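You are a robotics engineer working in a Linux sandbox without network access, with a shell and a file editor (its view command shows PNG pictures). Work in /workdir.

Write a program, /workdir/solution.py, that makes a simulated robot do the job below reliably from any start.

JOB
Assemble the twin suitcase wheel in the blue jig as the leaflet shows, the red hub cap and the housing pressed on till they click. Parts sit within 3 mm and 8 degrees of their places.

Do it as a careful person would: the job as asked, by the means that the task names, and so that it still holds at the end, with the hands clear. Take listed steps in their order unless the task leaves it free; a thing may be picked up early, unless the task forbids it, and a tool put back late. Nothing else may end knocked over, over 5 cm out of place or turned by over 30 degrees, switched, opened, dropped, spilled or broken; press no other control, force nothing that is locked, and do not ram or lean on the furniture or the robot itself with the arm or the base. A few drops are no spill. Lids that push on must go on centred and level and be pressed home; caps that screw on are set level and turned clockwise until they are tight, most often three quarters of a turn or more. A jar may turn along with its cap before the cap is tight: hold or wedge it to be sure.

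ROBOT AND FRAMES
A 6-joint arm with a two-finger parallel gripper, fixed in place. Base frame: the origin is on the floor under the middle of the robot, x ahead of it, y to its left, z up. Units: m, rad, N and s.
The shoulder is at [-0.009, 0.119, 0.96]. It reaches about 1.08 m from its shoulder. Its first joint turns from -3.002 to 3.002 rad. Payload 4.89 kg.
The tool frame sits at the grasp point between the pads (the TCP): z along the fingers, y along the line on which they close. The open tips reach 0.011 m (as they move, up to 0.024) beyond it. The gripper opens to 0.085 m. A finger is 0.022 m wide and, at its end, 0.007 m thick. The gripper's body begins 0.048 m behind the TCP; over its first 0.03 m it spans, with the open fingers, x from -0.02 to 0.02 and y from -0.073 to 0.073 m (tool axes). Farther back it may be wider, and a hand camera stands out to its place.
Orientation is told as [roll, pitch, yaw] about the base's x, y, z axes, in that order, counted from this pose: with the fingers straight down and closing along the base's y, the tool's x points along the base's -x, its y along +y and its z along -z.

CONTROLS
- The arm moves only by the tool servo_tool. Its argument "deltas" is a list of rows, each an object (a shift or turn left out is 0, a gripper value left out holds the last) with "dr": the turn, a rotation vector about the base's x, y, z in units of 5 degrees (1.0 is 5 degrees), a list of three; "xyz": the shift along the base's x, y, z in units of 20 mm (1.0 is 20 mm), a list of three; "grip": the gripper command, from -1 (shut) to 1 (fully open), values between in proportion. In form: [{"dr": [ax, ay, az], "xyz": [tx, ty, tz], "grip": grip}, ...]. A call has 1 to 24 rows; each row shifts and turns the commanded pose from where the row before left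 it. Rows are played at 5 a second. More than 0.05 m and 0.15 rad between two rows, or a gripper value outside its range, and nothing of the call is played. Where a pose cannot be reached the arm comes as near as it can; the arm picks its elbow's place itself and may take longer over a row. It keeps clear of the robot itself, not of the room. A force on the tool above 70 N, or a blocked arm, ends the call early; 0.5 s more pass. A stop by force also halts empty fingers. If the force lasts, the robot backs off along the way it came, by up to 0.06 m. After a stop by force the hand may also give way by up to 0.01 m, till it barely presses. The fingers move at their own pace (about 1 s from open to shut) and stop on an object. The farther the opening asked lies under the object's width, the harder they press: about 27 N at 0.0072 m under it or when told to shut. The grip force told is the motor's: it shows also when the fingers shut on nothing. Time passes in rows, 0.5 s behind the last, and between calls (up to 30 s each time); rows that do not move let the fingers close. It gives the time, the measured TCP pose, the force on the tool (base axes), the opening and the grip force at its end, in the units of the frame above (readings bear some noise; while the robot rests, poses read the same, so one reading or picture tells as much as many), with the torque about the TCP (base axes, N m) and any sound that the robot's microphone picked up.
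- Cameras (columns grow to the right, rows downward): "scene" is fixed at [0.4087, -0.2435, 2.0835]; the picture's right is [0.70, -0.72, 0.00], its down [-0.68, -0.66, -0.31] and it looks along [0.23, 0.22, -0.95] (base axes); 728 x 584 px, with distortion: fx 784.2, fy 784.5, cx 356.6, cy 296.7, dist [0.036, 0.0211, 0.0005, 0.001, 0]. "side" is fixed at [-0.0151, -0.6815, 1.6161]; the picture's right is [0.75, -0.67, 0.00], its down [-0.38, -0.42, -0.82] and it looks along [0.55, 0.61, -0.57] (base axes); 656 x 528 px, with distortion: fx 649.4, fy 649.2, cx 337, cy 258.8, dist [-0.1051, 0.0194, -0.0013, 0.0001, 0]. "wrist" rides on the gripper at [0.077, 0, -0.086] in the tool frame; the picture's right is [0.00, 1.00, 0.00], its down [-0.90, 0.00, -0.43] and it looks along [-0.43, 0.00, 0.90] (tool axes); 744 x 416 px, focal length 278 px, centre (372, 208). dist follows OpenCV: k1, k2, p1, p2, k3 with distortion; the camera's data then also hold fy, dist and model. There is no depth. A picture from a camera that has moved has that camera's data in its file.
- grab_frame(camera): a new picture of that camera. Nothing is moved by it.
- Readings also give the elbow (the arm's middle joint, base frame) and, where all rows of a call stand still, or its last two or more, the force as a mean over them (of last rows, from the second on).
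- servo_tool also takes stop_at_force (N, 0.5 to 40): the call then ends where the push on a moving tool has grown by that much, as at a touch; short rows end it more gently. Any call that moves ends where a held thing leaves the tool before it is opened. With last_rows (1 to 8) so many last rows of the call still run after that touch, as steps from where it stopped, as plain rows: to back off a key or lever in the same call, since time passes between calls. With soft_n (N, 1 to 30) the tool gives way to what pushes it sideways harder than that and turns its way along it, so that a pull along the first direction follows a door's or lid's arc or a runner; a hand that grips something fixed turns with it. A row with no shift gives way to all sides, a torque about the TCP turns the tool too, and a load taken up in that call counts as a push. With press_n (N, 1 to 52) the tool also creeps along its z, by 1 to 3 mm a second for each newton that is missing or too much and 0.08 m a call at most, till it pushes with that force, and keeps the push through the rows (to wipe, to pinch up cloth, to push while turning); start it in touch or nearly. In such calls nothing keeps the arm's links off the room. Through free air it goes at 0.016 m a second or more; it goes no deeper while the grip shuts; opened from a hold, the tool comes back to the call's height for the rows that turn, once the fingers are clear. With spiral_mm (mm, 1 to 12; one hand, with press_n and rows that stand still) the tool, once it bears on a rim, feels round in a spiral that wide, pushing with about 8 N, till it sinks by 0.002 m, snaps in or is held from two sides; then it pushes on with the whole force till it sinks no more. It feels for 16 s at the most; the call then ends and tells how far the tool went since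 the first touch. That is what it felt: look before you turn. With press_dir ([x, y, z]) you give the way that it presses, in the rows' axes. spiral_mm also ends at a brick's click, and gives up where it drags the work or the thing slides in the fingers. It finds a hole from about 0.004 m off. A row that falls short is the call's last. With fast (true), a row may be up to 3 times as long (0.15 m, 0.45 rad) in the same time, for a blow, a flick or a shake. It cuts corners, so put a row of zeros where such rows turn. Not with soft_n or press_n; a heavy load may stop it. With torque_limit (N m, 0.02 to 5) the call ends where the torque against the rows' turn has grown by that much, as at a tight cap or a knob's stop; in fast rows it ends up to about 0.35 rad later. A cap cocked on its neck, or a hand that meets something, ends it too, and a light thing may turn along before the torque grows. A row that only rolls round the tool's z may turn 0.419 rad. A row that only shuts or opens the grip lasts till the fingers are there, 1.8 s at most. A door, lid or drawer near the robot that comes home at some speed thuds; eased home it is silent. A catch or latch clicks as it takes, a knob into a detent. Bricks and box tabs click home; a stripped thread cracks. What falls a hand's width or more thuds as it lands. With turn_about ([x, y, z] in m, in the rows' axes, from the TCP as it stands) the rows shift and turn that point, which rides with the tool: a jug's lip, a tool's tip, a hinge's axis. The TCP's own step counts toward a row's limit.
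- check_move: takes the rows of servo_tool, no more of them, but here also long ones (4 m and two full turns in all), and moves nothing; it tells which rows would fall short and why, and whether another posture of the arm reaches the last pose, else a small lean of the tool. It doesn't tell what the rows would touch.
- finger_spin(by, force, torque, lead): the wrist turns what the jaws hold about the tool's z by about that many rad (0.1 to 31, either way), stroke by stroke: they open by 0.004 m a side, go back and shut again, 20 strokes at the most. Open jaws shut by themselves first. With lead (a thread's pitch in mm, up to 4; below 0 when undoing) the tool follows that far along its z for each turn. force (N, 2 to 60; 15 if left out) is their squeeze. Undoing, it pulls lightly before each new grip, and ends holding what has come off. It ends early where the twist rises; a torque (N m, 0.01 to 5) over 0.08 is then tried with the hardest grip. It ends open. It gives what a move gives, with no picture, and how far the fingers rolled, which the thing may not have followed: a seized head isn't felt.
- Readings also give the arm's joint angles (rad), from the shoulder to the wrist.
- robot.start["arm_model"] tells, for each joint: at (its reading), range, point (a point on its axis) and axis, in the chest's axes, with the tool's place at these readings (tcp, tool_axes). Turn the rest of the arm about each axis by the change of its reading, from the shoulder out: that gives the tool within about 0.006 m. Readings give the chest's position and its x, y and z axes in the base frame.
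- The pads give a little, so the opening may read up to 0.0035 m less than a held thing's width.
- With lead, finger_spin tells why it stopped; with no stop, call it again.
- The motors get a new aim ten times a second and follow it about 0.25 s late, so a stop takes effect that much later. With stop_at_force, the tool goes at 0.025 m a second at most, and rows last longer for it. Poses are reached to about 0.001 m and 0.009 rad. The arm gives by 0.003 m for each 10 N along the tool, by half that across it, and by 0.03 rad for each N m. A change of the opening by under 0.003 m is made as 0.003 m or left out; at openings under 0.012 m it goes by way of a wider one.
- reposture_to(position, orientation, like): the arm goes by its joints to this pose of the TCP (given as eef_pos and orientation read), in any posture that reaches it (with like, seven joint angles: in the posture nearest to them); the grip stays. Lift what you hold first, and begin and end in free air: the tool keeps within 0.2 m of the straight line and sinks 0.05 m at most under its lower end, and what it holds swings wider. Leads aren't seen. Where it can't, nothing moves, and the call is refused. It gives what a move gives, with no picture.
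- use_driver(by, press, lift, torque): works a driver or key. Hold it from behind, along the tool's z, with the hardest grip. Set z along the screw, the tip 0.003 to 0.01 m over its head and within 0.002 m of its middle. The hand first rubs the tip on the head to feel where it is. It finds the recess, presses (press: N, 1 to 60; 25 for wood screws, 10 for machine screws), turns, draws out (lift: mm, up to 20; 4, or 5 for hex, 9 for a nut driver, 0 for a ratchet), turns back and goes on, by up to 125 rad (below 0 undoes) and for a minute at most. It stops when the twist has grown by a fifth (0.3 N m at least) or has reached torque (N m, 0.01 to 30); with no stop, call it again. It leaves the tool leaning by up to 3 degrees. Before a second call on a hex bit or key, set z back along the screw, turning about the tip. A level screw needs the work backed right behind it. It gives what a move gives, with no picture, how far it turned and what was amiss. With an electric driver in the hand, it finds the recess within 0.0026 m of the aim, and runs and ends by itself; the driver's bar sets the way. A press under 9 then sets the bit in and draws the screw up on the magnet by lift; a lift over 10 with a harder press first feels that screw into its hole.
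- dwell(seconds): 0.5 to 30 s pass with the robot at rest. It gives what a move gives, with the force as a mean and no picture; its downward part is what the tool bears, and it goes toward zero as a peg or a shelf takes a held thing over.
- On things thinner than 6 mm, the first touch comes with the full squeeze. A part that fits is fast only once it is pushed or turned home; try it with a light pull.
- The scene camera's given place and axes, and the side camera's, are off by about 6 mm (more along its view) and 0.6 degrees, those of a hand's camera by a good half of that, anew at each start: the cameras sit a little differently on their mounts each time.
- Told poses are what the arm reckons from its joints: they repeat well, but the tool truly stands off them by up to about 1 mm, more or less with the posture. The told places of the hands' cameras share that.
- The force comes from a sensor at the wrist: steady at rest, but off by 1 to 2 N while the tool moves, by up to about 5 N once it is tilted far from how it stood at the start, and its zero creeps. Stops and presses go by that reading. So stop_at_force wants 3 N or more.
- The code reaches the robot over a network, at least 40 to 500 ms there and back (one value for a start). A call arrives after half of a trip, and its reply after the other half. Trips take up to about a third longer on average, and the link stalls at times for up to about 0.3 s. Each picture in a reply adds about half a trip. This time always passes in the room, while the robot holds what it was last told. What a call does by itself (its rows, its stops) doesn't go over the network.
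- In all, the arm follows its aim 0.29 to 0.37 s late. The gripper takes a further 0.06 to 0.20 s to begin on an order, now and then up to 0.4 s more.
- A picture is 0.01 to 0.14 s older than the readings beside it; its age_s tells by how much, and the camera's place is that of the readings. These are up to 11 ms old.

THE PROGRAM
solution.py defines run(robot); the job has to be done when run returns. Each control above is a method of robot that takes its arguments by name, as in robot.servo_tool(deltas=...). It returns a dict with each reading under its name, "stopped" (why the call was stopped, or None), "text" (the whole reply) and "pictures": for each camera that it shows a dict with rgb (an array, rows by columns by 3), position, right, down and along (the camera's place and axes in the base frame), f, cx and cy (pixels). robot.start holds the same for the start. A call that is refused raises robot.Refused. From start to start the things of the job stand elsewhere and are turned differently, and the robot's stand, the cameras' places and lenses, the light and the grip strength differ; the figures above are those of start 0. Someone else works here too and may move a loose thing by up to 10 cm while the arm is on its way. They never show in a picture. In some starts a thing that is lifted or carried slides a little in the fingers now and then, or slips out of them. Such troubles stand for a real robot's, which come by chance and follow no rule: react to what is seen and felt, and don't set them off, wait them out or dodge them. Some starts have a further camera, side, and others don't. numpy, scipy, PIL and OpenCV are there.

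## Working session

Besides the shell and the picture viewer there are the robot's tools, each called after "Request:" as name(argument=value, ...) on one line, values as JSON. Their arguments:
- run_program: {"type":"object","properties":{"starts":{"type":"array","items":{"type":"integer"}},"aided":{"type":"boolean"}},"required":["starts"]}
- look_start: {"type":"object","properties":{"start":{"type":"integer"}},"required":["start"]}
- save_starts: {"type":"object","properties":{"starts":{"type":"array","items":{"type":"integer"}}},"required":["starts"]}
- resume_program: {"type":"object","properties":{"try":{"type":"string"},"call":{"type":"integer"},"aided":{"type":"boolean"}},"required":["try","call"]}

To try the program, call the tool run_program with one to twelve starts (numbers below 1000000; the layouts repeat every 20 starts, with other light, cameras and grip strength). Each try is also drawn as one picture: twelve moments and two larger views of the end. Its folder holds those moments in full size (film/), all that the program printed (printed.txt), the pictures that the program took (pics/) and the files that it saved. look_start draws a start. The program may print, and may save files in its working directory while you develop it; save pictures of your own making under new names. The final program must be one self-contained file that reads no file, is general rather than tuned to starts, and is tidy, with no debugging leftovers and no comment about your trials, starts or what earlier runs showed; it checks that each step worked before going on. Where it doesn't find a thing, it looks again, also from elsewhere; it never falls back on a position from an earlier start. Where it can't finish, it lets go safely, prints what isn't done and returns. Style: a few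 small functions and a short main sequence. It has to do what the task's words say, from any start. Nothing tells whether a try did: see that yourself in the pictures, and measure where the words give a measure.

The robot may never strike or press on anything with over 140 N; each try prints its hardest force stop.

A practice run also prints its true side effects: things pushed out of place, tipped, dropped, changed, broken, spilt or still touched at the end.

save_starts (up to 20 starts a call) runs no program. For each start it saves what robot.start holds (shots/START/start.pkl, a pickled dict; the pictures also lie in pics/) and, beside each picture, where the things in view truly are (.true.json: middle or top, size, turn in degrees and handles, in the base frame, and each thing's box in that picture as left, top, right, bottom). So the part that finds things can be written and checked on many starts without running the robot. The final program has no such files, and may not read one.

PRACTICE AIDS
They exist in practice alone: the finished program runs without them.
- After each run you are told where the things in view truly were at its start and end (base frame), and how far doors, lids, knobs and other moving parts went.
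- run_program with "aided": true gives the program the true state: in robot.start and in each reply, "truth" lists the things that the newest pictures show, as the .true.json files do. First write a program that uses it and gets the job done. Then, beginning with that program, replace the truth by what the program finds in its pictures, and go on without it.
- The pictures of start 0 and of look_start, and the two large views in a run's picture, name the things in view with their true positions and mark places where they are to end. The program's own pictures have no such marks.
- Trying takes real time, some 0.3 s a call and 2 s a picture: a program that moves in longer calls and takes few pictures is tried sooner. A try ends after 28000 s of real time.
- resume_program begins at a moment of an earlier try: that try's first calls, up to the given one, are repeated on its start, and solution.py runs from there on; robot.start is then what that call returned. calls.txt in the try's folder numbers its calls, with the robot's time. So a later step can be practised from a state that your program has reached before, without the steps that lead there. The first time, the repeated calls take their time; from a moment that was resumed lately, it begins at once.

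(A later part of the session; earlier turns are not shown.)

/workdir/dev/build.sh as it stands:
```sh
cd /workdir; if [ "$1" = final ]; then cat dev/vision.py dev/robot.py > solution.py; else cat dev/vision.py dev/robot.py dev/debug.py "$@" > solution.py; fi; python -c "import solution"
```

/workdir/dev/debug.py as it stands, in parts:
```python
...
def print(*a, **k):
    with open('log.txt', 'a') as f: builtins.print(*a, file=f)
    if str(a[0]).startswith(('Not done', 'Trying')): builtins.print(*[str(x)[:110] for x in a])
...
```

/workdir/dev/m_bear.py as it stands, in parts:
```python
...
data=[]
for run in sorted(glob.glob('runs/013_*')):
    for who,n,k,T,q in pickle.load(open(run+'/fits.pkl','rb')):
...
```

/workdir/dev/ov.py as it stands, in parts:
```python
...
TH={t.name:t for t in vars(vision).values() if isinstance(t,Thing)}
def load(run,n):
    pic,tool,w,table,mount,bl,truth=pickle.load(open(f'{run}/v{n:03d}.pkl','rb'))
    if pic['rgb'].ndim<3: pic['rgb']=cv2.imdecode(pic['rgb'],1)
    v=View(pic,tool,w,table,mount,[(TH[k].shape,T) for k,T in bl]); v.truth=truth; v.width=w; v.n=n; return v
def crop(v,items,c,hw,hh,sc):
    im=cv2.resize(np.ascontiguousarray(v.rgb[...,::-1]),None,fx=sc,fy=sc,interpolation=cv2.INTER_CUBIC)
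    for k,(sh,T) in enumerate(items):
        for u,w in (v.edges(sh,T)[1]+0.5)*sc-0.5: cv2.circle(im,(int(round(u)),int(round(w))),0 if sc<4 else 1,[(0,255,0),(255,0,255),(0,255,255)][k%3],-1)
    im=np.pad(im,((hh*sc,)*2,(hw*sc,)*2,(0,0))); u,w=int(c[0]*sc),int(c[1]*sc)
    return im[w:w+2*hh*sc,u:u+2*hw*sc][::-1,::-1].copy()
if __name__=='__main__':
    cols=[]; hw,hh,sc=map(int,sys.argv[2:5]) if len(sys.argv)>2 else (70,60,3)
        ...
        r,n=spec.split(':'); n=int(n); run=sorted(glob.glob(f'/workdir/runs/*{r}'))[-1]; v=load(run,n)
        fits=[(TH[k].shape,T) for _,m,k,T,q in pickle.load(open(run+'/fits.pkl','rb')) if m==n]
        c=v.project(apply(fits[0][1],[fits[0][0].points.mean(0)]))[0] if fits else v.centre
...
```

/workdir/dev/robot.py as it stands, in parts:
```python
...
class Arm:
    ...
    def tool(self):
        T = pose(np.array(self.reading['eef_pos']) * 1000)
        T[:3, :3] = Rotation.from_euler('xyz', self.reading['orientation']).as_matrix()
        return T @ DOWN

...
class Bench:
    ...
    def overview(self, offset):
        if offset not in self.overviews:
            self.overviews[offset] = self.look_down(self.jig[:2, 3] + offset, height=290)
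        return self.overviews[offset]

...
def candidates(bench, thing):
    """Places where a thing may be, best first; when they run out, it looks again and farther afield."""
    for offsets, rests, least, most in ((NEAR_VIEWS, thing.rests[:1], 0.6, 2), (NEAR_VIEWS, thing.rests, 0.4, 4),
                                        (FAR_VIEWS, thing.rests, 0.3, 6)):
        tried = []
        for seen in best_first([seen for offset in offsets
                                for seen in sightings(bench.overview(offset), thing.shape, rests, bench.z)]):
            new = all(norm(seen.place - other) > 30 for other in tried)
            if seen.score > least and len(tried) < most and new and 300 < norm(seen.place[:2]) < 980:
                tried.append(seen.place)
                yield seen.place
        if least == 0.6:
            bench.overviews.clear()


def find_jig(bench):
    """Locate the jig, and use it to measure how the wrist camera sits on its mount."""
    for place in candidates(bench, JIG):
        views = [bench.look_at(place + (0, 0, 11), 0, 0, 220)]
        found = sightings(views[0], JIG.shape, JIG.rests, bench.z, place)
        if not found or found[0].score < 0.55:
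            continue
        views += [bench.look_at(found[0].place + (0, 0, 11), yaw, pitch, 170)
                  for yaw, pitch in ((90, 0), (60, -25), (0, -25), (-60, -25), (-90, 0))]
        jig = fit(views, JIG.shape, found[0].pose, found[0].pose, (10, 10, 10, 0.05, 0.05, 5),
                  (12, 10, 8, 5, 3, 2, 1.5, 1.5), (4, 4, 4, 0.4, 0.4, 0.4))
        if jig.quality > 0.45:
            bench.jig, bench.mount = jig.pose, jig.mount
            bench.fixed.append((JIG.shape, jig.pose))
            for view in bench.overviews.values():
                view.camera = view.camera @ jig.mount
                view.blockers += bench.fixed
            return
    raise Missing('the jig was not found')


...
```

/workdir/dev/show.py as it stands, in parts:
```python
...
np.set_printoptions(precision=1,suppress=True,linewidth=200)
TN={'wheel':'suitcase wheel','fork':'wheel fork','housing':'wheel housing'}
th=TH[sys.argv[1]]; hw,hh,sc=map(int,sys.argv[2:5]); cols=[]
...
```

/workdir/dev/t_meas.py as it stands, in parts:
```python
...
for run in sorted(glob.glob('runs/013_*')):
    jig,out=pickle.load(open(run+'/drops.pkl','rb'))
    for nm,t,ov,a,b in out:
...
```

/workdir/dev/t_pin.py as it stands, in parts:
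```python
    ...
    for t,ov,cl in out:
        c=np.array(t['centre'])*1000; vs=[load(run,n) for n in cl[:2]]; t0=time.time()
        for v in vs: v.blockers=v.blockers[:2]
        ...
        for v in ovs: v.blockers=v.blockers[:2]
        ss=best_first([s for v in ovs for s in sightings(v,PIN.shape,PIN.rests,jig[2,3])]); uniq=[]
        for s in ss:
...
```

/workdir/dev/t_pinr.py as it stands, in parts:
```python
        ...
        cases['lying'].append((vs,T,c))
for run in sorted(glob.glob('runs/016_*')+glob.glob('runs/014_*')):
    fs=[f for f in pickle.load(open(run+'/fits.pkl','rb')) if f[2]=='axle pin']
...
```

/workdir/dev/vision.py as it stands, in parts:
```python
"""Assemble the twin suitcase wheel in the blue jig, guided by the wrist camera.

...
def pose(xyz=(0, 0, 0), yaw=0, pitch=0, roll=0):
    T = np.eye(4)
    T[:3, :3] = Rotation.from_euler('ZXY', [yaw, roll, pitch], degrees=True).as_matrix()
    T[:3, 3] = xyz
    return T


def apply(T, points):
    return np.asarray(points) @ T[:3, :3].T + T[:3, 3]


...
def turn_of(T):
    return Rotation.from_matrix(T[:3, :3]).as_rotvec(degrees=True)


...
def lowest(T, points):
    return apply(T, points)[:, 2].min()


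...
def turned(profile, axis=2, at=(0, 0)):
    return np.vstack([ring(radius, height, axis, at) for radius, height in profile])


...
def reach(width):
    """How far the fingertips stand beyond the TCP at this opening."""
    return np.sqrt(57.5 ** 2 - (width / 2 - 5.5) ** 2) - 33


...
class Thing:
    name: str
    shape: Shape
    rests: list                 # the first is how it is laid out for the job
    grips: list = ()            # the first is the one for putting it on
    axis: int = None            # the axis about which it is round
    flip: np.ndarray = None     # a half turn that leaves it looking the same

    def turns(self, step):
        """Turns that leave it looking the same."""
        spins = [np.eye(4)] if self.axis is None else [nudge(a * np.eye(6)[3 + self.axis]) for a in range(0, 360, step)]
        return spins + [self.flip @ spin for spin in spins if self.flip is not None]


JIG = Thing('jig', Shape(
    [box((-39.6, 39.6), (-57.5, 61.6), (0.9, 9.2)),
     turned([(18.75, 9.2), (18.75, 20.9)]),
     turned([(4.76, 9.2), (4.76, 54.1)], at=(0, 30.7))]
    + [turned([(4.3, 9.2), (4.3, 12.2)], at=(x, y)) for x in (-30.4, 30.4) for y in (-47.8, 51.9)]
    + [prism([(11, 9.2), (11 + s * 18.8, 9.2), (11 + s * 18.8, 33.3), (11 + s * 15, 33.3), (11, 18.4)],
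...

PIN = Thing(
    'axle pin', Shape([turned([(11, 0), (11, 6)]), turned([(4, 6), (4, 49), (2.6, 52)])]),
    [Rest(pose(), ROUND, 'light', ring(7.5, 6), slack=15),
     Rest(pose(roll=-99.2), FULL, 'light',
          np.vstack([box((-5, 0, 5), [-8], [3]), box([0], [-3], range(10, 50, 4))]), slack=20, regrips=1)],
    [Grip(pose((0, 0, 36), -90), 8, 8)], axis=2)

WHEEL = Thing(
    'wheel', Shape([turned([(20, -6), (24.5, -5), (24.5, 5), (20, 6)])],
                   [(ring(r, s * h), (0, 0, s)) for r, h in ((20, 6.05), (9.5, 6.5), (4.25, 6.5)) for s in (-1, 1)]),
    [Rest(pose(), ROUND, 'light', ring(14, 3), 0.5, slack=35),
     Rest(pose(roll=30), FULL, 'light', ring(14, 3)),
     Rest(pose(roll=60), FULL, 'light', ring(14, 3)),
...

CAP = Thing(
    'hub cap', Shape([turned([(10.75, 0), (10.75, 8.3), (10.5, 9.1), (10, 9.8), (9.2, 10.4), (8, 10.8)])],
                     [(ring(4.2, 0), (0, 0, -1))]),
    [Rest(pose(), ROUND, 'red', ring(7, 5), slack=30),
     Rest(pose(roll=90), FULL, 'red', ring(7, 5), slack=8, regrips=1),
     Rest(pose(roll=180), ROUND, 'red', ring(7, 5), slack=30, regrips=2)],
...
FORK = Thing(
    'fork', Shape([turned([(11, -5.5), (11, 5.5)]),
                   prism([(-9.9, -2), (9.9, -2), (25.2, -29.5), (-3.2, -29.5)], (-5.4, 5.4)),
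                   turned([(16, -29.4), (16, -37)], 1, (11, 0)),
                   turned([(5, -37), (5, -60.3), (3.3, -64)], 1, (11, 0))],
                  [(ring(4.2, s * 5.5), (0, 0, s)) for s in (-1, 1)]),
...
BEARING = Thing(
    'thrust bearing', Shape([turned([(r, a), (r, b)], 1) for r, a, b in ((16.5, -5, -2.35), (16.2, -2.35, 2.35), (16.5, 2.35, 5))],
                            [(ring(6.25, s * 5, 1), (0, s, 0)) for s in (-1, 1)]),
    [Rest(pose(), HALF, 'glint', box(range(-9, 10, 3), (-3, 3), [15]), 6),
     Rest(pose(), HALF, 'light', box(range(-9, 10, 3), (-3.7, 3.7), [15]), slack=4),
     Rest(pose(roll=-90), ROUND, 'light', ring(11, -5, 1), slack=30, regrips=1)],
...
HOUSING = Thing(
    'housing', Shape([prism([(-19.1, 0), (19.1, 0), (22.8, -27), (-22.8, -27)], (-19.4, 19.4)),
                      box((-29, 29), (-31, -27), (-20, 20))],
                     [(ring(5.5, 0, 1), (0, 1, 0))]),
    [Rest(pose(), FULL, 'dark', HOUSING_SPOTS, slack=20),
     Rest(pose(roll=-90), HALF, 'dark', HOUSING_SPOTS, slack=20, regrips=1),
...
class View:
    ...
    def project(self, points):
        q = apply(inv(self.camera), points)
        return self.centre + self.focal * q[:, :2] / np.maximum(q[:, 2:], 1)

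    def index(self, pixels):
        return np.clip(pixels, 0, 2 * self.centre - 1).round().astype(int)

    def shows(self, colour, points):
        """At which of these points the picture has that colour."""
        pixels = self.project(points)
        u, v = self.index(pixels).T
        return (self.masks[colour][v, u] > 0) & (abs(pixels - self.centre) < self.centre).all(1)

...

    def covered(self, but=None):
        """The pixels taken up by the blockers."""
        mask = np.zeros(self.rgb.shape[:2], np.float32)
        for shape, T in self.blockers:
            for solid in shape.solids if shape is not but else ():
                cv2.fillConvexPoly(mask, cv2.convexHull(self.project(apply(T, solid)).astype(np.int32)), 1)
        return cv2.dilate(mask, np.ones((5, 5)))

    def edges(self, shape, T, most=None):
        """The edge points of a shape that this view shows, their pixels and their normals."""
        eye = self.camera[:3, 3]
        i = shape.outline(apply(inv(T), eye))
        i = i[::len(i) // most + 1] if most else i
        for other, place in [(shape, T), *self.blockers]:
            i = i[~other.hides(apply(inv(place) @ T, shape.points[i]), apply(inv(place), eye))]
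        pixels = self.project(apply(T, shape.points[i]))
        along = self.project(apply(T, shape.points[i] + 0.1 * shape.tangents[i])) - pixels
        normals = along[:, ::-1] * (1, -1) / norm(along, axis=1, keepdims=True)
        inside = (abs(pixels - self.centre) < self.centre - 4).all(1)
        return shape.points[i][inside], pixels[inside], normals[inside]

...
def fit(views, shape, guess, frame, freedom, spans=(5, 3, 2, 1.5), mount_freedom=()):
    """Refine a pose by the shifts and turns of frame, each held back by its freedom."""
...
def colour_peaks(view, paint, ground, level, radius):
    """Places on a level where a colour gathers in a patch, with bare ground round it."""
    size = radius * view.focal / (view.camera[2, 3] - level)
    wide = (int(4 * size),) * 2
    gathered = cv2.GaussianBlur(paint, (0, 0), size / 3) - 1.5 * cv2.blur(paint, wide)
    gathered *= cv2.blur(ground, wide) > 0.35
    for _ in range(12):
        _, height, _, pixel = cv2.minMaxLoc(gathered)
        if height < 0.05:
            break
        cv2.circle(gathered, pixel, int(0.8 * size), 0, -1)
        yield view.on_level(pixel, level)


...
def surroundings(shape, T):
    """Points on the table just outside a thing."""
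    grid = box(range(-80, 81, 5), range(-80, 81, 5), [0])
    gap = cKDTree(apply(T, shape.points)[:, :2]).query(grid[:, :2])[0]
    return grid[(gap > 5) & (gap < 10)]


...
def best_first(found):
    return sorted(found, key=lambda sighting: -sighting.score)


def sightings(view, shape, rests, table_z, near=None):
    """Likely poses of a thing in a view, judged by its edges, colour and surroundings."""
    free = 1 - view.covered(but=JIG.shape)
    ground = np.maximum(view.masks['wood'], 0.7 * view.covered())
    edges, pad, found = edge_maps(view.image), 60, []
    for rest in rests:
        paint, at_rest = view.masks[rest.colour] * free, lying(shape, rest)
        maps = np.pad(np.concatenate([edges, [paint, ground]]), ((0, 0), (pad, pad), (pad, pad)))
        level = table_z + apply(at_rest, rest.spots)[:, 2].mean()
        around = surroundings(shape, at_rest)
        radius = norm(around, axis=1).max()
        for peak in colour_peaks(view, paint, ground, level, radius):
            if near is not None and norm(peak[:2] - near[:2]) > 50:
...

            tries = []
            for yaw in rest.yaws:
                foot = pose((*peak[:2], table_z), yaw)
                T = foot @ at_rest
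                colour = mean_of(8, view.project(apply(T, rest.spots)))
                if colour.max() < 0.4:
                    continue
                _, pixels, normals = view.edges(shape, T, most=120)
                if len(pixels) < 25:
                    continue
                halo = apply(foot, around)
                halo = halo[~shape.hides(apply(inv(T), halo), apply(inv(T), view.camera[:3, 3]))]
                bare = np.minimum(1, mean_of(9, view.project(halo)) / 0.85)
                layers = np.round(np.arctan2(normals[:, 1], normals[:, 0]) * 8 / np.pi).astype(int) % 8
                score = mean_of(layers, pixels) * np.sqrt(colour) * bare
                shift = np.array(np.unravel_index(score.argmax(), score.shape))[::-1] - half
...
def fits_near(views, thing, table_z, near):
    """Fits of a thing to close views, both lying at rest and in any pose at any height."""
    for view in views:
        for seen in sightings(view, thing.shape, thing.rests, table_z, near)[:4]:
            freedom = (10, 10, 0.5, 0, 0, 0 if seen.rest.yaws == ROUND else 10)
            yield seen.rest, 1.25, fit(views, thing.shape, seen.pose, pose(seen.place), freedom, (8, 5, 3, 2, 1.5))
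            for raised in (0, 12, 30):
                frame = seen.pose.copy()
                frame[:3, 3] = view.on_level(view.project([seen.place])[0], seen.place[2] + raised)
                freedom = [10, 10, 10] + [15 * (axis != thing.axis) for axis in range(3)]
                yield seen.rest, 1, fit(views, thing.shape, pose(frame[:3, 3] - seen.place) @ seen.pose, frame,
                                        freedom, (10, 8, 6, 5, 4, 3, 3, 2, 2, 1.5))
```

```bash
cd /workdir && python - <<'EOF'
import re
s=open('dev/vision.py').read()
# the wheel is defined first, so that the pin can name it
pin=s[s.index("PIN = Thing("):s.index("WHEEL = Thing(")]
s=s.replace(pin,'')
pin=pin.replace("turned([(4, 6), (4, 49), (2.6, 52)])","turned([(3.75, 6), (3.75, 49), (2.5, 52)])").replace("axis=2)","axis=2, decoy=WHEEL)")
s=s.replace("CAP = Thing(",pin+"CAP = Thing(")
s=s.replace("""    flip: np.ndarray = None     # a half turn that leaves it looking the same
""","""    flip: np.ndarray = None     # a half turn that leaves it looking the same
    decoy: 'Thing' = None       # a larger thing that is easily taken for it
""")
s=s.replace('''    def covered(self, but=None):
        """The pixels taken up by the blockers."""
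        mask = np.zeros(self.rgb.shape[:2], np.float32)
        for shape, T in self.blockers:
            for solid in shape.solids if shape is not but else ():
''','''    def covered(self, things):
        """The pixels taken up by some (shape, pose) pairs."""
        mask = np.zeros(self.rgb.shape[:2], np.float32)
        for shape, T in things:
            for solid in shape.solids:
''')
s=s.replace('''    def edges(self, shape, T, most=None):''','''    def edges(self, shape, T, rough=False):''')
s=s.replace('''        i = i[::len(i) // most + 1] if most else i
        for other, place in [(shape, T), *self.blockers]:''','''        i, blockers = (i[::len(i) // 120 + 1], self.blockers[:1]) if rough else (i, self.blockers)
        for other, place in [(shape, T), *blockers]:''')
s=s.replace('''def sightings(view, shape, rests, table_z, near=None):
    """Likely poses of a thing in a view, judged by its edges, colour and surroundings."""
    free = 1 - view.covered(but=JIG.shape)
    ground = np.maximum(view.masks['wood'], 0.7 * view.covered())
''','''def sightings(view, thing, rests, table_z, near=None):
    """Likely poses of a thing in a view, judged by its edges, colour and surroundings."""
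    shape, decoy, known = thing.shape, thing.decoy, list(view.blockers)
    if decoy:
        known += [(decoy.shape, seen.pose) for seen in sightings(view, decoy, decoy.rests[:1], table_z)
                  if seen.score > 0.7]
    free = 1 - view.covered(pair for pair in known if pair[0] is not JIG.shape)
    ground = np.maximum(view.masks['wood'], 0.7 * view.covered(known))
''')
s=s.replace("view.edges(shape, T, most=120)","view.edges(shape, T, rough=True)")
s=s.replace("sightings(view, thing.shape, thing.rests, table_z, near)","sightings(view, thing, thing.rests, table_z, near)")
open('dev/vision.py','w').write(s)
s=open('dev/robot.py').read()
s=s.replace("sightings(bench.overview(offset), thing.shape, rests","sightings(bench.overview(offset), thing, rests").replace("sightings(views[0], JIG.shape,","sightings(views[0], JIG,")
open('dev/robot.py','w').write(s)
s=open('dev/t_pin.py').read()
s=s.replace("sightings(v,PIN.shape,","sightings(v,PIN,").replace("for n in cl[:2]","for n in cl")
s=s.replace("        if res:\n","""        ws=[(s.score,norm((s.place-c)[:2])<25) for v in ovs+vs for s in sightings(v,WHEEL,WHEEL.rests[:1],jig[2,3])]
        rank+=['| wheel on pin %.2f'%max([0]+[a for a,b in ws if b]),'others',np.array(sorted([round(float(a)*100) for a,b in ws if not b and a>0.45])).tolist()]
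        if res:\n""")
open('dev/t_pin.py','w').write(s)
EOF
python dev/t_pin.py
```

```text
110 99 111.0 ev 167 q 0.69 col 1.00 tr 1.25 r1 axis [-0.99, -0.05, -0.16] low -1.3 err [ 0.1  0.1 -0.8] 0.75* 0.49 0.47 0.47 0.46 0.43 | wheel on pin 0.30 others [49, 58, 59, 70, 88, 89, 90, 91, 91, 91, 91, 91, 91, 91, 92, 92]
110 99 107.0 ev 111 q 0.65 col 1.00 tr 1.00 r1 axis [-0.98, 0.07, -0.18] low -2.0 err [ 0.1  0.3 -1.3] 0.71* 0.50 0.47 0.45 0.44 0.42 | wheel on pin 0.30 others [50, 57, 68, 89, 89, 90, 90, 90, 90, 91, 91, 91, 91, 92, 92]
110 99 102.0 ev 100 q 0.60 col 1.00 tr 1.25 r1 axis [-0.98, 0.07, -0.16] low -1.2 err [-0.   0.4 -0.8] 0.75* 0.53 0.49 0.48 0.47 0.45 | wheel on pin 0.32 others [45, 57, 57, 59, 71, 88, 90, 90, 90, 90, 91, 91, 91, 91, 91, 92, 92]
111 111 38.0 ev 162 q 0.73 col 1.00 tr 1.00 r1 axis [-0.64, 0.68, -0.37] low 9.7 err [0.  0.5 0.5] 0.66* 0.56 0.50 0.46 0.44 0.43 | wheel on pin 0.32 others [45, 46, 53, 53, 59, 64, 65, 67, 72, 76, 86, 87, 87, 88, 88, 89, 89]
111 116 64.0 ev 100 q 0.65 col 1.00 tr 1.00 r1 axis [-0.85, 0.32, -0.42] low 5.9 err [-0.3 -0.4 -0.2] 0.66* 0.58 0.48 0.47 0.46 0.44 | wheel on pin 0.25 others [45, 46, 46, 50, 51, 51, 53, 54, 55, 62, 67, 68, 71, 86, 86, 87, 88, 88, 88, 89, 91]
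111 116 64.0 ev 105 q 0.65 col 1.00 tr 1.00 r1 axis [-0.84, 0.32, -0.43] low 5.9 err [-0.3 -0.1  0.2] 0.67* 0.56 0.49 0.46 0.45 0.44 | wheel on pin 0.28 others [45, 45, 46, 46, 47, 47, 48, 52, 54, 54, 55, 56, 59, 64, 66, 66, 86, 87, 88, 88, 88, 89, 89, 91]
112 112 -168.0 ev 77 q 0.60 col 1.00 tr 1.00 r1 axis [-0.4, 0.82, -0.4] low -2.7 err [ 0.9 -1.3 -1.7] 0.70* 0.57 0.56 0.50 0.49 0.48 | wheel on pin 0.28 others [48, 49, 58, 86, 86, 87, 87, 87, 88, 88]
112 99 59.0 ev 71 q 0.55 col 1.00 tr 1.25 r1 axis [0.75, -0.64, -0.16] low -0.7 err [ 1.2 -0.7  0.1] 0.81* 0.60 0.57 0.57 0.52 0.50 | wheel on pin 0.30 others [51, 68, 87, 87, 87, 88, 88, 88, 88]
112 99 -105.0 ev 76 q 0.58 col 1.00 tr 1.25 r1 axis [0.99, 0.03, -0.16] low -1.1 err [ 0.7 -0.6 -0.2] 0.74* 0.58 0.58 0.55 0.49 0.48 | wheel on pin 0.31 others [86, 87, 87, 87, 87, 88, 88]
113 112 -120.0 ev 50 q 0.55 col 0.87 tr 1.00 r1 axis [0.56, -0.78, -0.28] low 3.8 err [ 1.3 -0.8  1.3] 0.60 0.55 0.49 0.48 0.44 0.43 | wheel on pin 0.00 others [51, 54, 57, 57, 60, 61, 64, 68, 78, 90, 90, 90, 91, 91, 91, 91, 91, 91]
113 105 -152.0 ev 110 q 0.66 col 1.00 tr 1.00 r1 axis [0.42, -0.87, -0.25] low 6.0 err [-0.2  0.3  0.9] 0.60 0.58 0.52 0.50 0.45 0.45 | wheel on pin 0.00 others [45, 48, 48, 57, 58, 59, 89, 90, 90, 90, 90, 91, 91, 91, 92]
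113 99 -14.0 ev 144 q 0.66 col 1.00 tr 1.25 r1 axis [-0.16, -0.97, -0.16] low -1.1 err [ 0.1  0.2 -0.9] 0.59 0.52 0.51 0.48* 0.45 0.45 | wheel on pin 0.00 others [49, 51, 55, 57, 62, 66, 67, 89, 89, 90, 91, 91, 91, 91, 91, 91]
114 99 69.0 ev 67 q 0.55 col 1.00 tr 1.25 r1 axis [0.87, -0.46, -0.16] low -0.7 err [-0.4  0.9 -0.3] 0.71* 0.56 0.55 0.50 0.48 0.46 | wheel on pin 0.31 others [47, 51, 54, 55, 64, 67, 68, 70, 71, 75, 88, 88, 88, 89, 89, 89, 90, 90]
114 99 -68.0 ev 60 q 0.56 col 1.00 tr 1.00 r1 axis [0.91, -0.38, -0.15] low -1.1 err [-0.4 -0.  -0.6] 0.79* 0.57 0.52 0.52 0.50 0.48 | wheel on pin 0.33 others [50, 56, 64, 66, 67, 68, 70, 74, 88, 88, 88, 89, 89, 89, 89, 90]
114 99 -96.0 ev 79 q 0.58 col 1.00 tr 1.25 r1 axis [0.98, -0.13, -0.16] low -0.8 err [-0.2  0.3 -0.4] 0.69* 0.58 0.53 0.53 0.50 0.47 | wheel on pin 0.28 others [47, 49, 63, 66, 69, 70, 73, 88, 88, 88, 89, 90, 90, 90, 91]
115 112 -72.0 ev 110 q 0.65 col 1.00 tr 1.00 r1 axis [-0.81, -0.45, -0.39] low -0.6 err [ 0.  -0.3  0.3] 0.67* 0.59 0.59 0.55 0.51 0.48 | wheel on pin 0.36 others [46, 46, 46, 49, 49, 51, 54, 60, 60, 63, 63, 75, 87, 87, 88, 88, 89, 89, 90]
115 112 -7.0 ev 119 q 0.67 col 1.00 tr 1.00 r1 axis [-0.54, -0.76, -0.38] low -1.3 err [ 0.3 -0.1 -0.8] 0.75* 0.68 0.51 0.49 0.48 0.44 | wheel on pin 0.28 others [45, 48, 49, 49, 50, 50, 55, 58, 61, 85, 87, 88, 88, 89, 90, 90]
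115 99 151.0 ev 39 q 0.48 col 1.00 tr 1.25 r1 axis [0.49, 0.86, -0.16] low -0.3 err [-0.4 -0.4  0.8] 0.64 0.63 0.51 0.49 0.48 0.47 | wheel on pin 0.19 others [54, 55, 62, 68, 87, 87, 89, 89, 89, 90]
```

```bash
cd /workdir && cat > dev/t_pin2.py <<'EOF'
import sys,time; sys.path.insert(0,'dev')
from ov import *
np.set_printoptions(precision=0,suppress=True,linewidth=200)
rows=[]
for r,k in (('113',0),('113',2),('115',2)):
    run=glob.glob(f'runs/017_*{r}')[0]; jig,out=pickle.load(open(run+'/pins.pkl','rb')); t,ov,cl=out[k]; c=np.array(t['centre'])*1000; row=[]
    for n in ov:
        v=load(run,n); v.blockers=v.blockers[:2]; ss=sightings(v,PIN,PIN.rests,jig[2,3])
        print(r,n,[(round(float(s.score),2),(s.place-jig[:3,3])[:2].round().tolist(),int(s.rest is PIN.rests[1])) for s in ss[:4]],'true',(c-jig[:3,3])[:2],[round(float(s.score),2) for s in ss if norm((s.place-c)[:2])<30])
        a=crop(v,[(PIN.shape,s.pose) for s in ss if norm((s.place-c)[:2])<30],v.project([c])[0],40,30,3)
        v.rgb=np.dstack([v.masks['light'],v.masks['wood']*0.5,v.masks['blue']]).__mul__(255).astype(np.uint8)
        row+=[a,crop(v,[],v.project([c])[0],40,30,3)]
    rows.append(np.hstack(row))
cv2.imwrite('view/a.png',np.vstack(rows))
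EOF
python dev/t_pin2.py
```

```text
113 14 [(0.55, [189.0, 640.0], 1), (0.46, [24.0, 557.0], 1), (0.43, [227.0, 54.0], 1), (0.38, [48.0, -360.0], 1)] true [50. -1.] [0.35]
113 15 [(0.49, [26.0, 560.0], 1), (0.48, [83.0, 610.0], 1), (0.46, [94.0, 621.0], 0), (0.43, [51.0, 3.0], 0)] true [50. -1.] [0.43]
113 16 [(0.43, [144.0, -267.0], 1), (0.4, [230.0, 40.0], 1), (0.39, [142.0, -283.0], 0), (0.39, [213.0, -22.0], 1)] true [50. -1.] [0.33]
113 17 [(0.6, [147.0, -270.0], 1), (0.44, [149.0, -230.0], 1), (0.43, [200.0, -48.0], 1), (0.4, [190.0, -109.0], 1)] true [50. -1.] []
113 28 [(0.51, [191.0, 656.0], 1), (0.45, [23.0, 556.0], 1), (0.43, [225.0, 56.0], 1), (0.42, [64.0, -3.0], 0)] true [ 53. -12.] [0.42]
113 29 [(0.52, [83.0, 610.0], 1), (0.48, [53.0, -0.0], 0), (0.4, [-6.0, 559.0], 1), (0.38, [90.0, 608.0], 0)] true [ 53. -12.] [0.48]
113 30 [(0.42, [143.0, -267.0], 1), (0.41, [230.0, 37.0], 1), (0.38, [226.0, 16.0], 0), (0.38, [249.0, 81.0], 1)] true [ 53. -12.] [0.34]
113 31 [(0.59, [147.0, -269.0], 1), (0.45, [150.0, -225.0], 1), (0.45, [190.0, -104.0], 1), (0.44, [197.0, -44.0], 1)] true [ 53. -12.] []
115 28 [(0.47, [-132.0, -210.0], 1), (0.4, [161.0, 55.0], 1), (0.37, [-103.0, -156.0], 0), (0.35, [175.0, 93.0], 1)] true [ -92. -139.] [0.37]
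115 29 [(0.64, [90.0, 611.0], 0), (0.51, [24.0, 563.0], 1), (0.48, [30.0, 554.0], 1), (0.46, [-69.0, 74.0], 1)] true [ -92. -139.] []
115 30 [(0.63, [350.0, 460.0], 1), (0.49, [-74.0, 61.0], 1), (0.43, [-70.0, 65.0], 0), (0.41, [-68.0, 69.0], 0)] true [ -92. -139.] []
115 31 [(0.48, [206.0, -285.0], 1), (0.41, [166.0, -28.0], 1), (0.39, [189.0, -231.0], 1), (0.39, [190.0, -118.0], 1)] true [ -92. -139.] [0.36]Traceback (most recent call last):
  File "/workdir/dev/t_pin2.py", line 13, in <module>
    rows.append(np.hstack(row))
                ~~~~~~~~~^^^^^
    return _nx.concatenate(arrs, 1, dtype=dtype, casting=casting)
           ~~~~~~~~~~~~~~~^^^^^^^^^^^^^^^^^^^^^^^^^^^^^^^^^^^^^^^
ValueError: all the input array dimensions except for the concatenation axis must match exactly, but along dimension 0, the array at index 0 has size 180 and the array at index 2 has size 0
```

View /workdir/view/a.png

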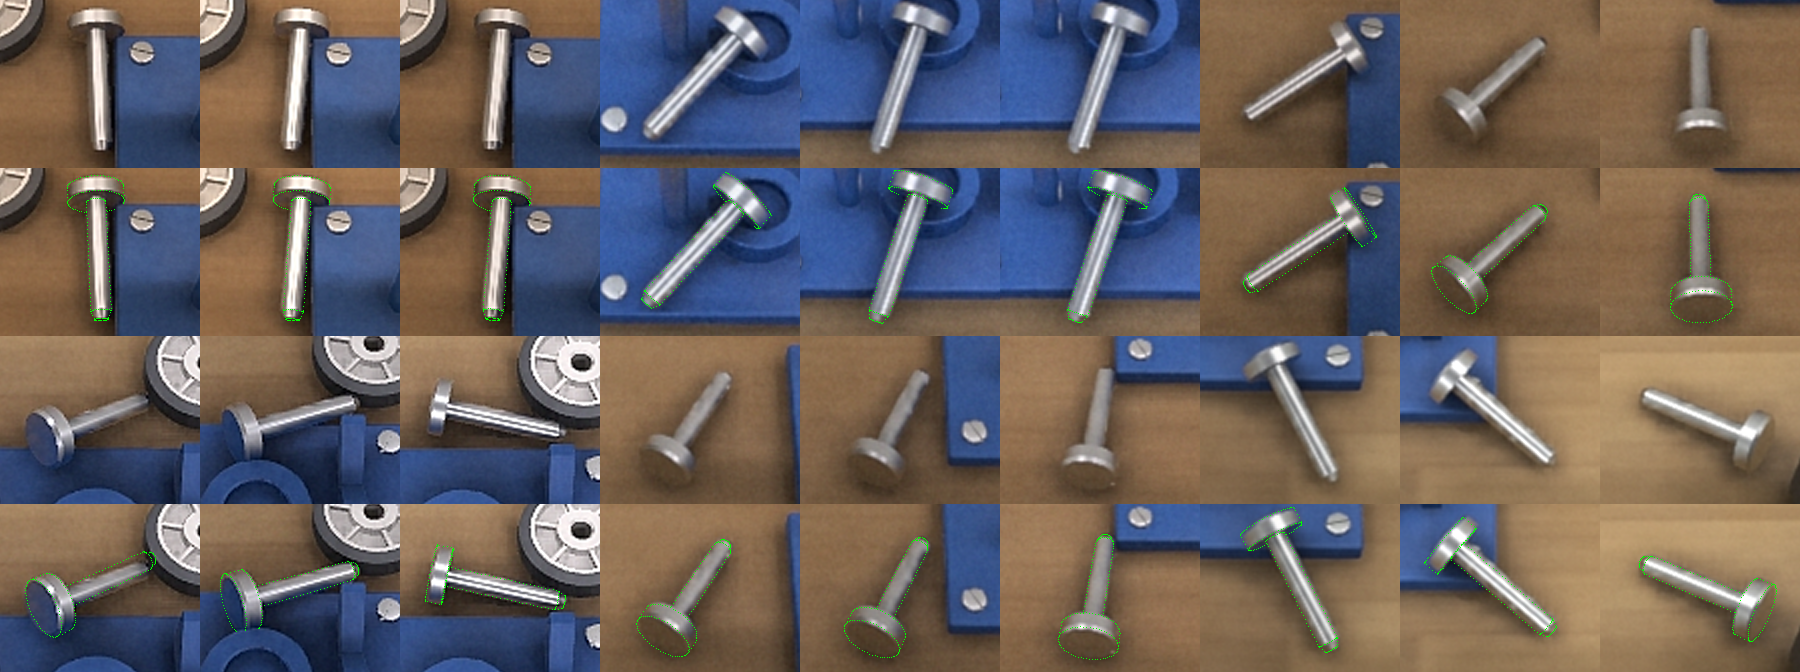

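```bash
cd /workdir && sed -i 's/u,w=int(c\[0\]\*sc),int(c\[1\]\*sc)/u,w=int(np.clip(c[0],0,743)*sc),int(np.clip(c[1],0,415)*sc)/' dev/ov.py && python dev/t_pin2.py >/dev/null
```

```text
(no output)
```

View /workdir/view/a.png

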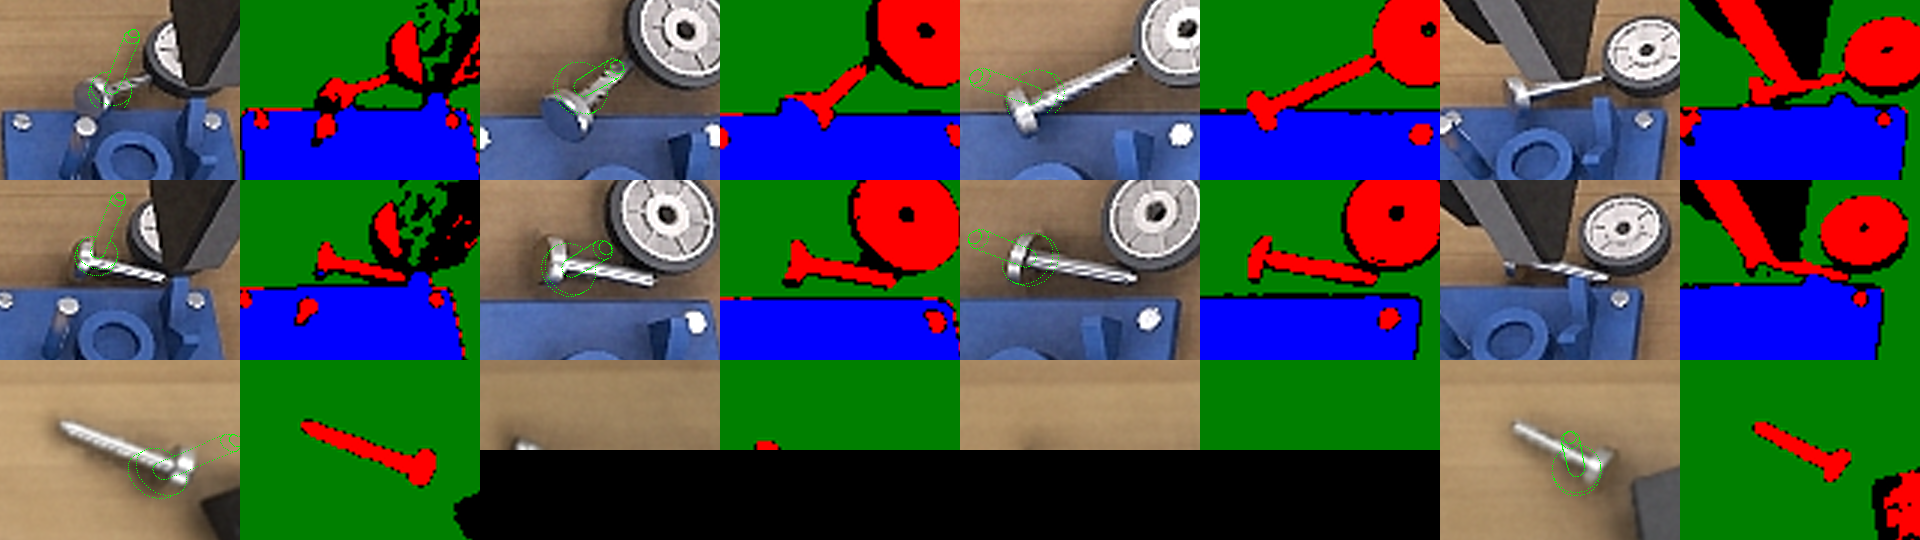

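```bash
cd /workdir && cat > dev/t_rank.py <<'EOF'
"""rank of the true part among the overview sightings: nominal, dropped and lying-pin data"""
import sys,time,json; sys.path.insert(0,'dev')
from ov import *
from multiprocessing import Pool
cv2.setNumThreads(1)
TN={'wheel fork':FORK,'thrust bearing':BEARING,'wheel housing':HOUSING,'hub cap':CAP,'axle pin':PIN,'suitcase wheel':WHEEL}
cases=[]
for run in sorted(glob.glob('runs/017_*')):
    jig,out=pickle.load(open(run+'/pins.pkl','rb')); cases+=[('pin',run,ov,'axle pin',[t],jig) for t,ov,cl in out]
for run in sorted(glob.glob('runs/013_*')):
    jig,out=pickle.load(open(run+'/drops.pkl','rb')); cases+=[('drop',run,ov,nm,[t],jig) for nm,t,ov,a,b in out]
for run in sorted(glob.glob('runs/017_*')+glob.glob('runs/013_*')+glob.glob('runs/014_*')):
    v=load(run,11); jig=[T for s,T in v.blockers if s is JIG.shape][0]
    ts={(t['name'],tuple(t['centre'])):t for n in (1,2,3,4) for t in load(run,n).truth}
    cases+=[('nom',run,[1,2,3,4],nm,[t for (k,_),t in ts.items() if k==nm],jig) for nm in TN]
def one(case):
    kind,run,ov,nm,ts,jig=case; th=TN[nm]; vs=[load(run,n) for n in ov]
    for v in vs: v.blockers=v.blockers[:1]+[(JIG.shape,jig)]
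    cs=[np.array(t['centre'])*1000 for t in ts]
    ss=best_first([s for v in vs for s in sightings(v,th,th.rests[:1] if kind=='nom' else th.rests,jig[2,3])]); uniq=[]
    for s in ss:
        if all(norm(s.place-o.place)>30 for o in uniq) and 300<norm(s.place[:2])<980: uniq.append(s)
    true=[any(norm((s.place-c)[:2])<28 for c in cs) for s in uniq]
    k=true.index(True) if any(true) else 99
    false=[s for s,t in zip(uniq,true) if not t][:1]
    return kind,nm,run[-3:],k,uniq[k].score if k<99 else 0,false[0].score if false else 0,(false[0].place-jig[:3,3])[:2].round().tolist() if false else None
if __name__=='__main__':
    t0=time.time(); sel=[c for c in cases if len(sys.argv)<2 or c[0] in sys.argv[1:]]
    with Pool(2) as p: res=p.map(one,sel)
    for key in sorted({r[:2] for r in res}):
        rs=[r for r in res if r[:2]==key]
        print(*key,'n',len(rs),'ranks',[r[3] for r in rs if r[3]],'true min %.2f med %.2f'%(min(r[4] for r in rs),np.median([r[4] for r in rs])),'false med %.2f'%np.median([r[5] for r in rs]),'worst',[(r[2],round(float(r[5]),2),r[6]) for r in sorted(rs,key=lambda r:-r[5])[:3]])
    print('%.0f s'%(time.time()-t0))
EOF
python dev/t_rank.py; python - <<'EOF'
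s=open('/workdir/dev/vision.py').read()
s=s.replace('''    wide = (int(4 * size),) * 2
    gathered = cv2.GaussianBlur(paint, (0, 0), size / 3) - 1.5 * cv2.blur(paint, wide)
    gathered *= cv2.blur(ground, wide) > 0.35
''','''    crowded = (cv2.blur(ground, (int(2.5 * size),) * 2) < 0.25).astype(np.uint8)
    bulky = cv2.dilate(crowded, np.ones((int(1.8 * size),) * 2))
    gathered = cv2.GaussianBlur(paint * (1 - bulky), (0, 0), size / 3)
''')
open('/workdir/dev/vision.py','w').write(s)
EOF
python dev/t_rank.py
```

```text
drop hub cap n 6 ranks [] true min 0.90 med 0.90 false med 0.50 worst [('t60', 0.52, [-141.0, 424.0]), ('t63', 0.52, [-138.0, 422.0]), ('t61', 0.51, [-137.0, 421.0])]
drop thrust bearing n 7 ranks [4] true min 0.49 med 0.86 false med 0.73 worst [('t62', 0.8, [115.0, -34.0]), ('t60', 0.74, [116.0, 116.0]), ('t61', 0.73, [4.0, 115.0])]
drop wheel fork n 7 ranks [2] true min 0.48 med 0.73 false med 0.49 worst [('t61', 0.73, [-75.0, -138.0]), ('t60', 0.61, [-160.0, -168.0]), ('t63', 0.51, [-175.0, -20.0])]
drop wheel housing n 7 ranks [] true min 0.69 med 0.81 false med 0.47 worst [('t62', 0.55, [54.0, -56.0]), ('t61', 0.5, [-62.0, -152.0]), ('t65', 0.48, [22.0, -118.0])]
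nom axle pin n 18 ranks [] true min 0.82 med 0.88 false med 0.43 worst [('113', 0.67, [76.0, -27.0]), ('t69', 0.52, [17.0, -203.0]), ('t73', 0.52, [-42.0, -176.0])]
nom hub cap n 18 ranks [] true min 0.87 med 0.90 false med 0.31 worst [('t75', 0.52, [-126.0, 425.0]), ('110', 0.44, [-145.0, 424.0]), ('115', 0.41, [-125.0, 425.0])]
nom suitcase wheel n 18 ranks [] true min 0.88 med 0.90 false med 0.45 worst [('t60', 0.55, [-148.0, 618.0]), ('110', 0.55, [-24.0, 440.0]), ('115', 0.5, [-27.0, 448.0])]
nom thrust bearing n 18 ranks [] true min 0.79 med 0.83 false med 0.60 worst [('t62', 0.65, [65.0, -219.0]), ('113', 0.65, [219.0, 17.0]), ('t67', 0.65, [203.0, 181.0])]
nom wheel fork n 18 ranks [] true min 0.67 med 0.74 false med 0.51 worst [('t75', 0.56, [-145.0, -181.0]), ('112', 0.55, [-71.0, -99.0]), ('t62', 0.54, [-126.0, -152.0])]
nom wheel housing n 18 ranks [] true min 0.69 med 0.76 false med 0.45 worst [('t75', 0.49, [90.0, -172.0]), ('t62', 0.49, [71.0, -212.0]), ('t61', 0.48, [79.0, -208.0])]
pin axle pin n 18 ranks [4, 4, 1, 9] true min 0.37 med 0.69 false med 0.51 worst [('113', 0.6, [147.0, -270.0]), ('113', 0.6, [148.0, -271.0]), ('113', 0.59, [147.0, -269.0])]
192 s
drop hub cap n 6 ranks [] true min 0.90 med 0.90 false med 0.00 worst [('t60', 0.0, None), ('t61', 0.0, None), ('t63', 0.0, None)]
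drop thrust bearing n 7 ranks [2] true min 0.61 med 0.86 false med 0.73 worst [('t62', 0.77, [113.0, -32.0]), ('t60', 0.74, [116.0, 116.0]), ('t61', 0.73, [4.0, 115.0])]
drop wheel fork n 7 ranks [2] true min 0.52 med 0.73 false med 0.51 worst [('t61', 0.71, [-73.0, -136.0]), ('t60', 0.61, [-160.0, -168.0]), ('t62', 0.52, [-207.0, -121.0])]
drop wheel housing n 7 ranks [] true min 0.69 med 0.81 false med 0.47 worst [('t62', 0.55, [54.0, -56.0]), ('t61', 0.51, [-55.0, -147.0]), ('t65', 0.48, [22.0, -118.0])]
nom axle pin n 18 ranks [] true min 0.82 med 0.88 false med 0.42 worst [('113', 0.67, [76.0, -27.0]), ('112', 0.53, [51.0, -215.0]), ('t69', 0.52, [17.0, -203.0])]
nom hub cap n 18 ranks [] true min 0.87 med 0.90 false med 0.00 worst [('t75', 0.52, [-126.0, 425.0]), ('115', 0.41, [-125.0, 425.0]), ('t60', 0.0, None)]
nom suitcase wheel n 18 ranks [] true min 0.88 med 0.90 false med 0.44 worst [('110', 0.55, [-24.0, 440.0]), ('112', 0.51, [-25.0, 449.0]), ('115', 0.5, [-27.0, 448.0])]
nom thrust bearing n 18 ranks [] true min 0.79 med 0.83 false med 0.57 worst [('t62', 0.65, [65.0, -219.0]), ('113', 0.65, [219.0, 17.0]), ('101', 0.63, [79.0, -251.0])]
nom wheel fork n 18 ranks [] true min 0.67 med 0.74 false med 0.51 worst [('112', 0.55, [-71.0, -99.0]), ('t75', 0.55, [-145.0, -181.0]), ('t62', 0.54, [-126.0, -152.0])]
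nom wheel housing n 18 ranks [] true min 0.69 med 0.76 false med 0.45 worst [('t60', 0.51, [-88.0, -131.0]), ('t75', 0.49, [90.0, -172.0]), ('t62', 0.49, [71.0, -212.0])]
pin axle pin n 18 ranks [] true min 0.66 med 0.77 false med 0.52 worst [('113', 0.59, [78.0, -31.0]), ('115', 0.56, [26.0, 560.0]), ('114', 0.55, [-146.0, 604.0])]
171 s
```

```bash
cd /workdir && cat > dev/t_conf.py <<'EOF'
import sys,time; sys.path.insert(0,'dev')
from ov import *
from multiprocessing import Pool
cv2.setNumThreads(1)
order=[PIN,WHEEL,FORK,CAP,BEARING,HOUSING]; cases=[]
for run in sorted(glob.glob('runs/016_*')):
    m=[f for f in pickle.load(open(run+'/fits.pkl','rb')) if f[0]=='measure']
    for a,b in zip(m[::2],m[1::2]):
        U=TH[a[2]]; k=[t.name for t in order].index(U.name)
        cases+=[(run,a[1],b[1],T.name,U.name,apply(a[3],U.shape.corners).mean(0)) for T in order[:k]]
def one(case):
    run,a,b,T,U,c=case; vs=[load(run,a),load(run,b)]; th=TH[T]; z=[P for s,P in vs[0].blockers if s is JIG.shape][0][2,3]
    res=[(f.quality,f.evidence,np.mean([v.shows(rest.colour,apply(f.pose,rest.spots)) for v in vs])) for rest,tr,f in fits_near(vs,th,z,c) if z-lowest(f.pose,th.shape.corners)<4]
    return T,U,max(res,default=(0,0,0))
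if __name__=='__main__':
    with Pool(2) as p: res=p.map(one,cases)
    for key in sorted({r[:2] for r in res}):
        rs=sorted([r[2] for r in res if r[:2]==key])[::-1]
        if rs[0][0]>0.3: print(key[0],'on',key[1],['q%.2f ev%.0f col%.2f'%r for r in rs[:3]])
EOF
python dev/t_conf.py
```

```text
axle pin on fork ['q0.45 ev15 col0.38', 'q0.42 ev12 col0.46', 'q0.41 ev11 col0.50']
axle pin on thrust bearing ['q0.38 ev9 col0.23', 'q0.36 ev7 col0.00', 'q0.36 ev7 col0.23']
fork on housing ['q0.30 ev7 col0.79', 'q0.28 ev3 col0.66', 'q0.27 ev5 col0.90']
wheel on fork ['q0.38 ev15 col0.86', 'q0.35 ev12 col0.82', 'q0.33 ev8 col0.89']
wheel on housing ['q0.42 ev25 col1.00', 'q0.38 ev16 col1.00', 'q0.35 ev12 col1.00']
wheel on hub cap ['q0.41 ev24 col0.69', 'q0.26 ev3 col0.12', 'q0.00 ev0 col0.00']
wheel on thrust bearing ['q0.35 ev10 col0.06', 'q0.34 ev10 col0.06', 'q0.33 ev10 col0.06']
```

```bash
cd /workdir && cat > dev/t_hand.py <<'EOF'
import sys,time; sys.path.insert(0,'dev')
from ov import *
from multiprocessing import Pool
cv2.setNumThreads(1)
np.set_printoptions(precision=1,suppress=True,linewidth=200)
cases=[]
for run in sorted(glob.glob('runs/016_*')+glob.glob('runs/014_*')+glob.glob('runs/012_*')):
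    fs=pickle.load(open(run+'/fits.pkl','rb')); last=None; held=None
    for who,n,name,T,q in fs:
        if who!='in_hand': held=None
        elif n!=last:
            if held is None: held=inv(load(run,n).tool)@T
            cases.append((run,n,name,held)); last=n
def one(case):
    run,n,name,held=case; view=load(run,n); shape=TH[name].shape; t0=time.time()
    guess,frame=view.tool@held,view.tool@pose((0,0,reach(view.width)-4))
    firm=fit([view],shape,guess,frame,(0.2,0.7,0.15,0.1,0.1,1),(4,3,2,1.5))
    slid=max((fit([view],shape,frame@pose((0,0,d),pitch=p)@inv(frame)@guess,frame,(0.2,0.7,3,0.1,5,1),(8,5,3,2,1.5)) for d in (0,5,10,15) for p in (0,-15,15,-30,30)),key=lambda f:f.quality)
    ds=[inv(frame)@f.pose@inv(guess)@frame for f in (firm,slid)]
    return run[-3:],n,name,firm.quality,slid.quality,ds,time.time()-t0,slid.pose,run
if __name__=='__main__':
    with Pool(2) as p: res=p.map(one,cases)
    for name in TH:
        rs=[r for r in res if r[2]==name and r[3]>0.4]
        if rs: print(name,len(rs),'firm q min %.2f med %.2f'%(min(r[3] for r in rs),np.median([r[3] for r in rs])),'gain max %.2f'%max(r[4]-r[3] for r in rs),'firm moved max',np.abs([r[5][0][:3,3] for r in rs]).max(0),'t %.1f'%np.mean([r[6] for r in rs]))
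    cols=[]
    for r in res:
        if r[4]>r[3]+0.14 or r[3]<0.45:
            print(*r[:3],'firm %.2f'%r[3],r[5][0][:3,3],'slid %.2f'%r[4],r[5][1][:3,3],turn_of(r[5][1]))
            if r[3]<0.4: v=load(r[8],r[1]); cols.append(crop(v,[(TH[r[2]].shape,r[7])],v.project([r[7][:3,3]])[0],70,70,2))
    cv2.imwrite('view/a.png',np.hstack(cols[:6]))
EOF
python dev/t_hand.py
```

```text
wheel 43 firm q min 0.57 med 0.79 gain max 0.08 firm moved max [0.7 0.7 0.4] t 0.6
axle pin 28 firm q min 0.49 med 0.76 gain max 0.19 firm moved max [0.5 0.9 0.2] t 0.3
hub cap 20 firm q min 0.81 med 0.93 gain max 0.18 firm moved max [0.3 1.2 0.1] t 0.3
fork 20 firm q min 0.50 med 0.66 gain max 0.18 firm moved max [0.5 0.7 0.2] t 0.6
thrust bearing 19 firm q min 0.51 med 0.75 gain max 0.09 firm moved max [0.3 0.4 0.1] t 0.7
housing 21 firm q min 0.52 med 0.68 gain max 0.20 firm moved max [0.2 0.4 0.2] t 0.6
t41 40 hub cap firm 0.81 [ 0.  0. -0.] slid 0.99 [ 0.1  0.  -0.3] [ 0.  -2.8 -0. ]
t43 39 thrust bearing firm 0.34 [0.6 0.6 0.3] slid 0.71 [ 0.  -0.   5.1] [ 0.1 -0.1  0.4]
101 43 hub cap firm 0.82 [-0.  0. -0.] slid 0.98 [ 0.1  0.  -0.4] [ 0.  -2.9 -0. ]
105 51 housing firm 0.52 [-0.2 -0.3 -0. ] slid 0.66 [-0.  -0.  -0.5] [-0.1 -3.6 -0.3]
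106 39 fork firm 0.58 [0.5 0.2 0.1] slid 0.76 [ 0.3  0.3 -0.9] [-0.  -3.7 -0. ]
106 74 housing firm 0.21 [0.1 0.9 0. ] slid 0.76 [-3.7 -0.3 20.7] [ 0.1  1.6 -0.5]
106 75 housing firm 0.22 [0.2 0.9 0.1] slid 0.81 [-3.5 -0.1 20.4] [ 0.   2.1 -0.3]
106 76 housing firm 0.21 [0.1 1.  0. ] slid 0.68 [ 0.3  1.1 16.7] [ 0.   1.  -0.6]
106 77 housing firm 0.22 [0.1 0.9 0. ] slid 0.73 [-4.  -0.2 20.7] [ 0.1  1.  -0.7]
106 78 housing firm 0.23 [0.1 0.6 0. ] slid 0.71 [-3.4 -0.6 20.2] [ 0.1  2.5 -0.5]
106 79 housing firm 0.21 [0.2 0.7 0.1] slid 0.73 [-3.5 -0.6 19.9] [-0.   2.4  0.1]
107 20 axle pin firm 0.49 [ 0.1 -0.6 -0. ] slid 0.68 [ 0.  -0.6 -0.1] [-0.   2.1  0. ]
107 67 housing firm 0.56 [-0.  0. -0.] slid 0.76 [ 0.3  0.  -0.4] [ 0.  -2.5  0.1]
108 51 housing firm 0.72 [0.2 0.2 0.2] slid 0.88 [-0.1  0.1  0. ] [-0.  -3.2  0.5]
109 51 housing firm 0.68 [0.2 0.1 0. ] slid 0.84 [ 0.3  0.2 -0.3] [-0.  -2.  -0.1]
```

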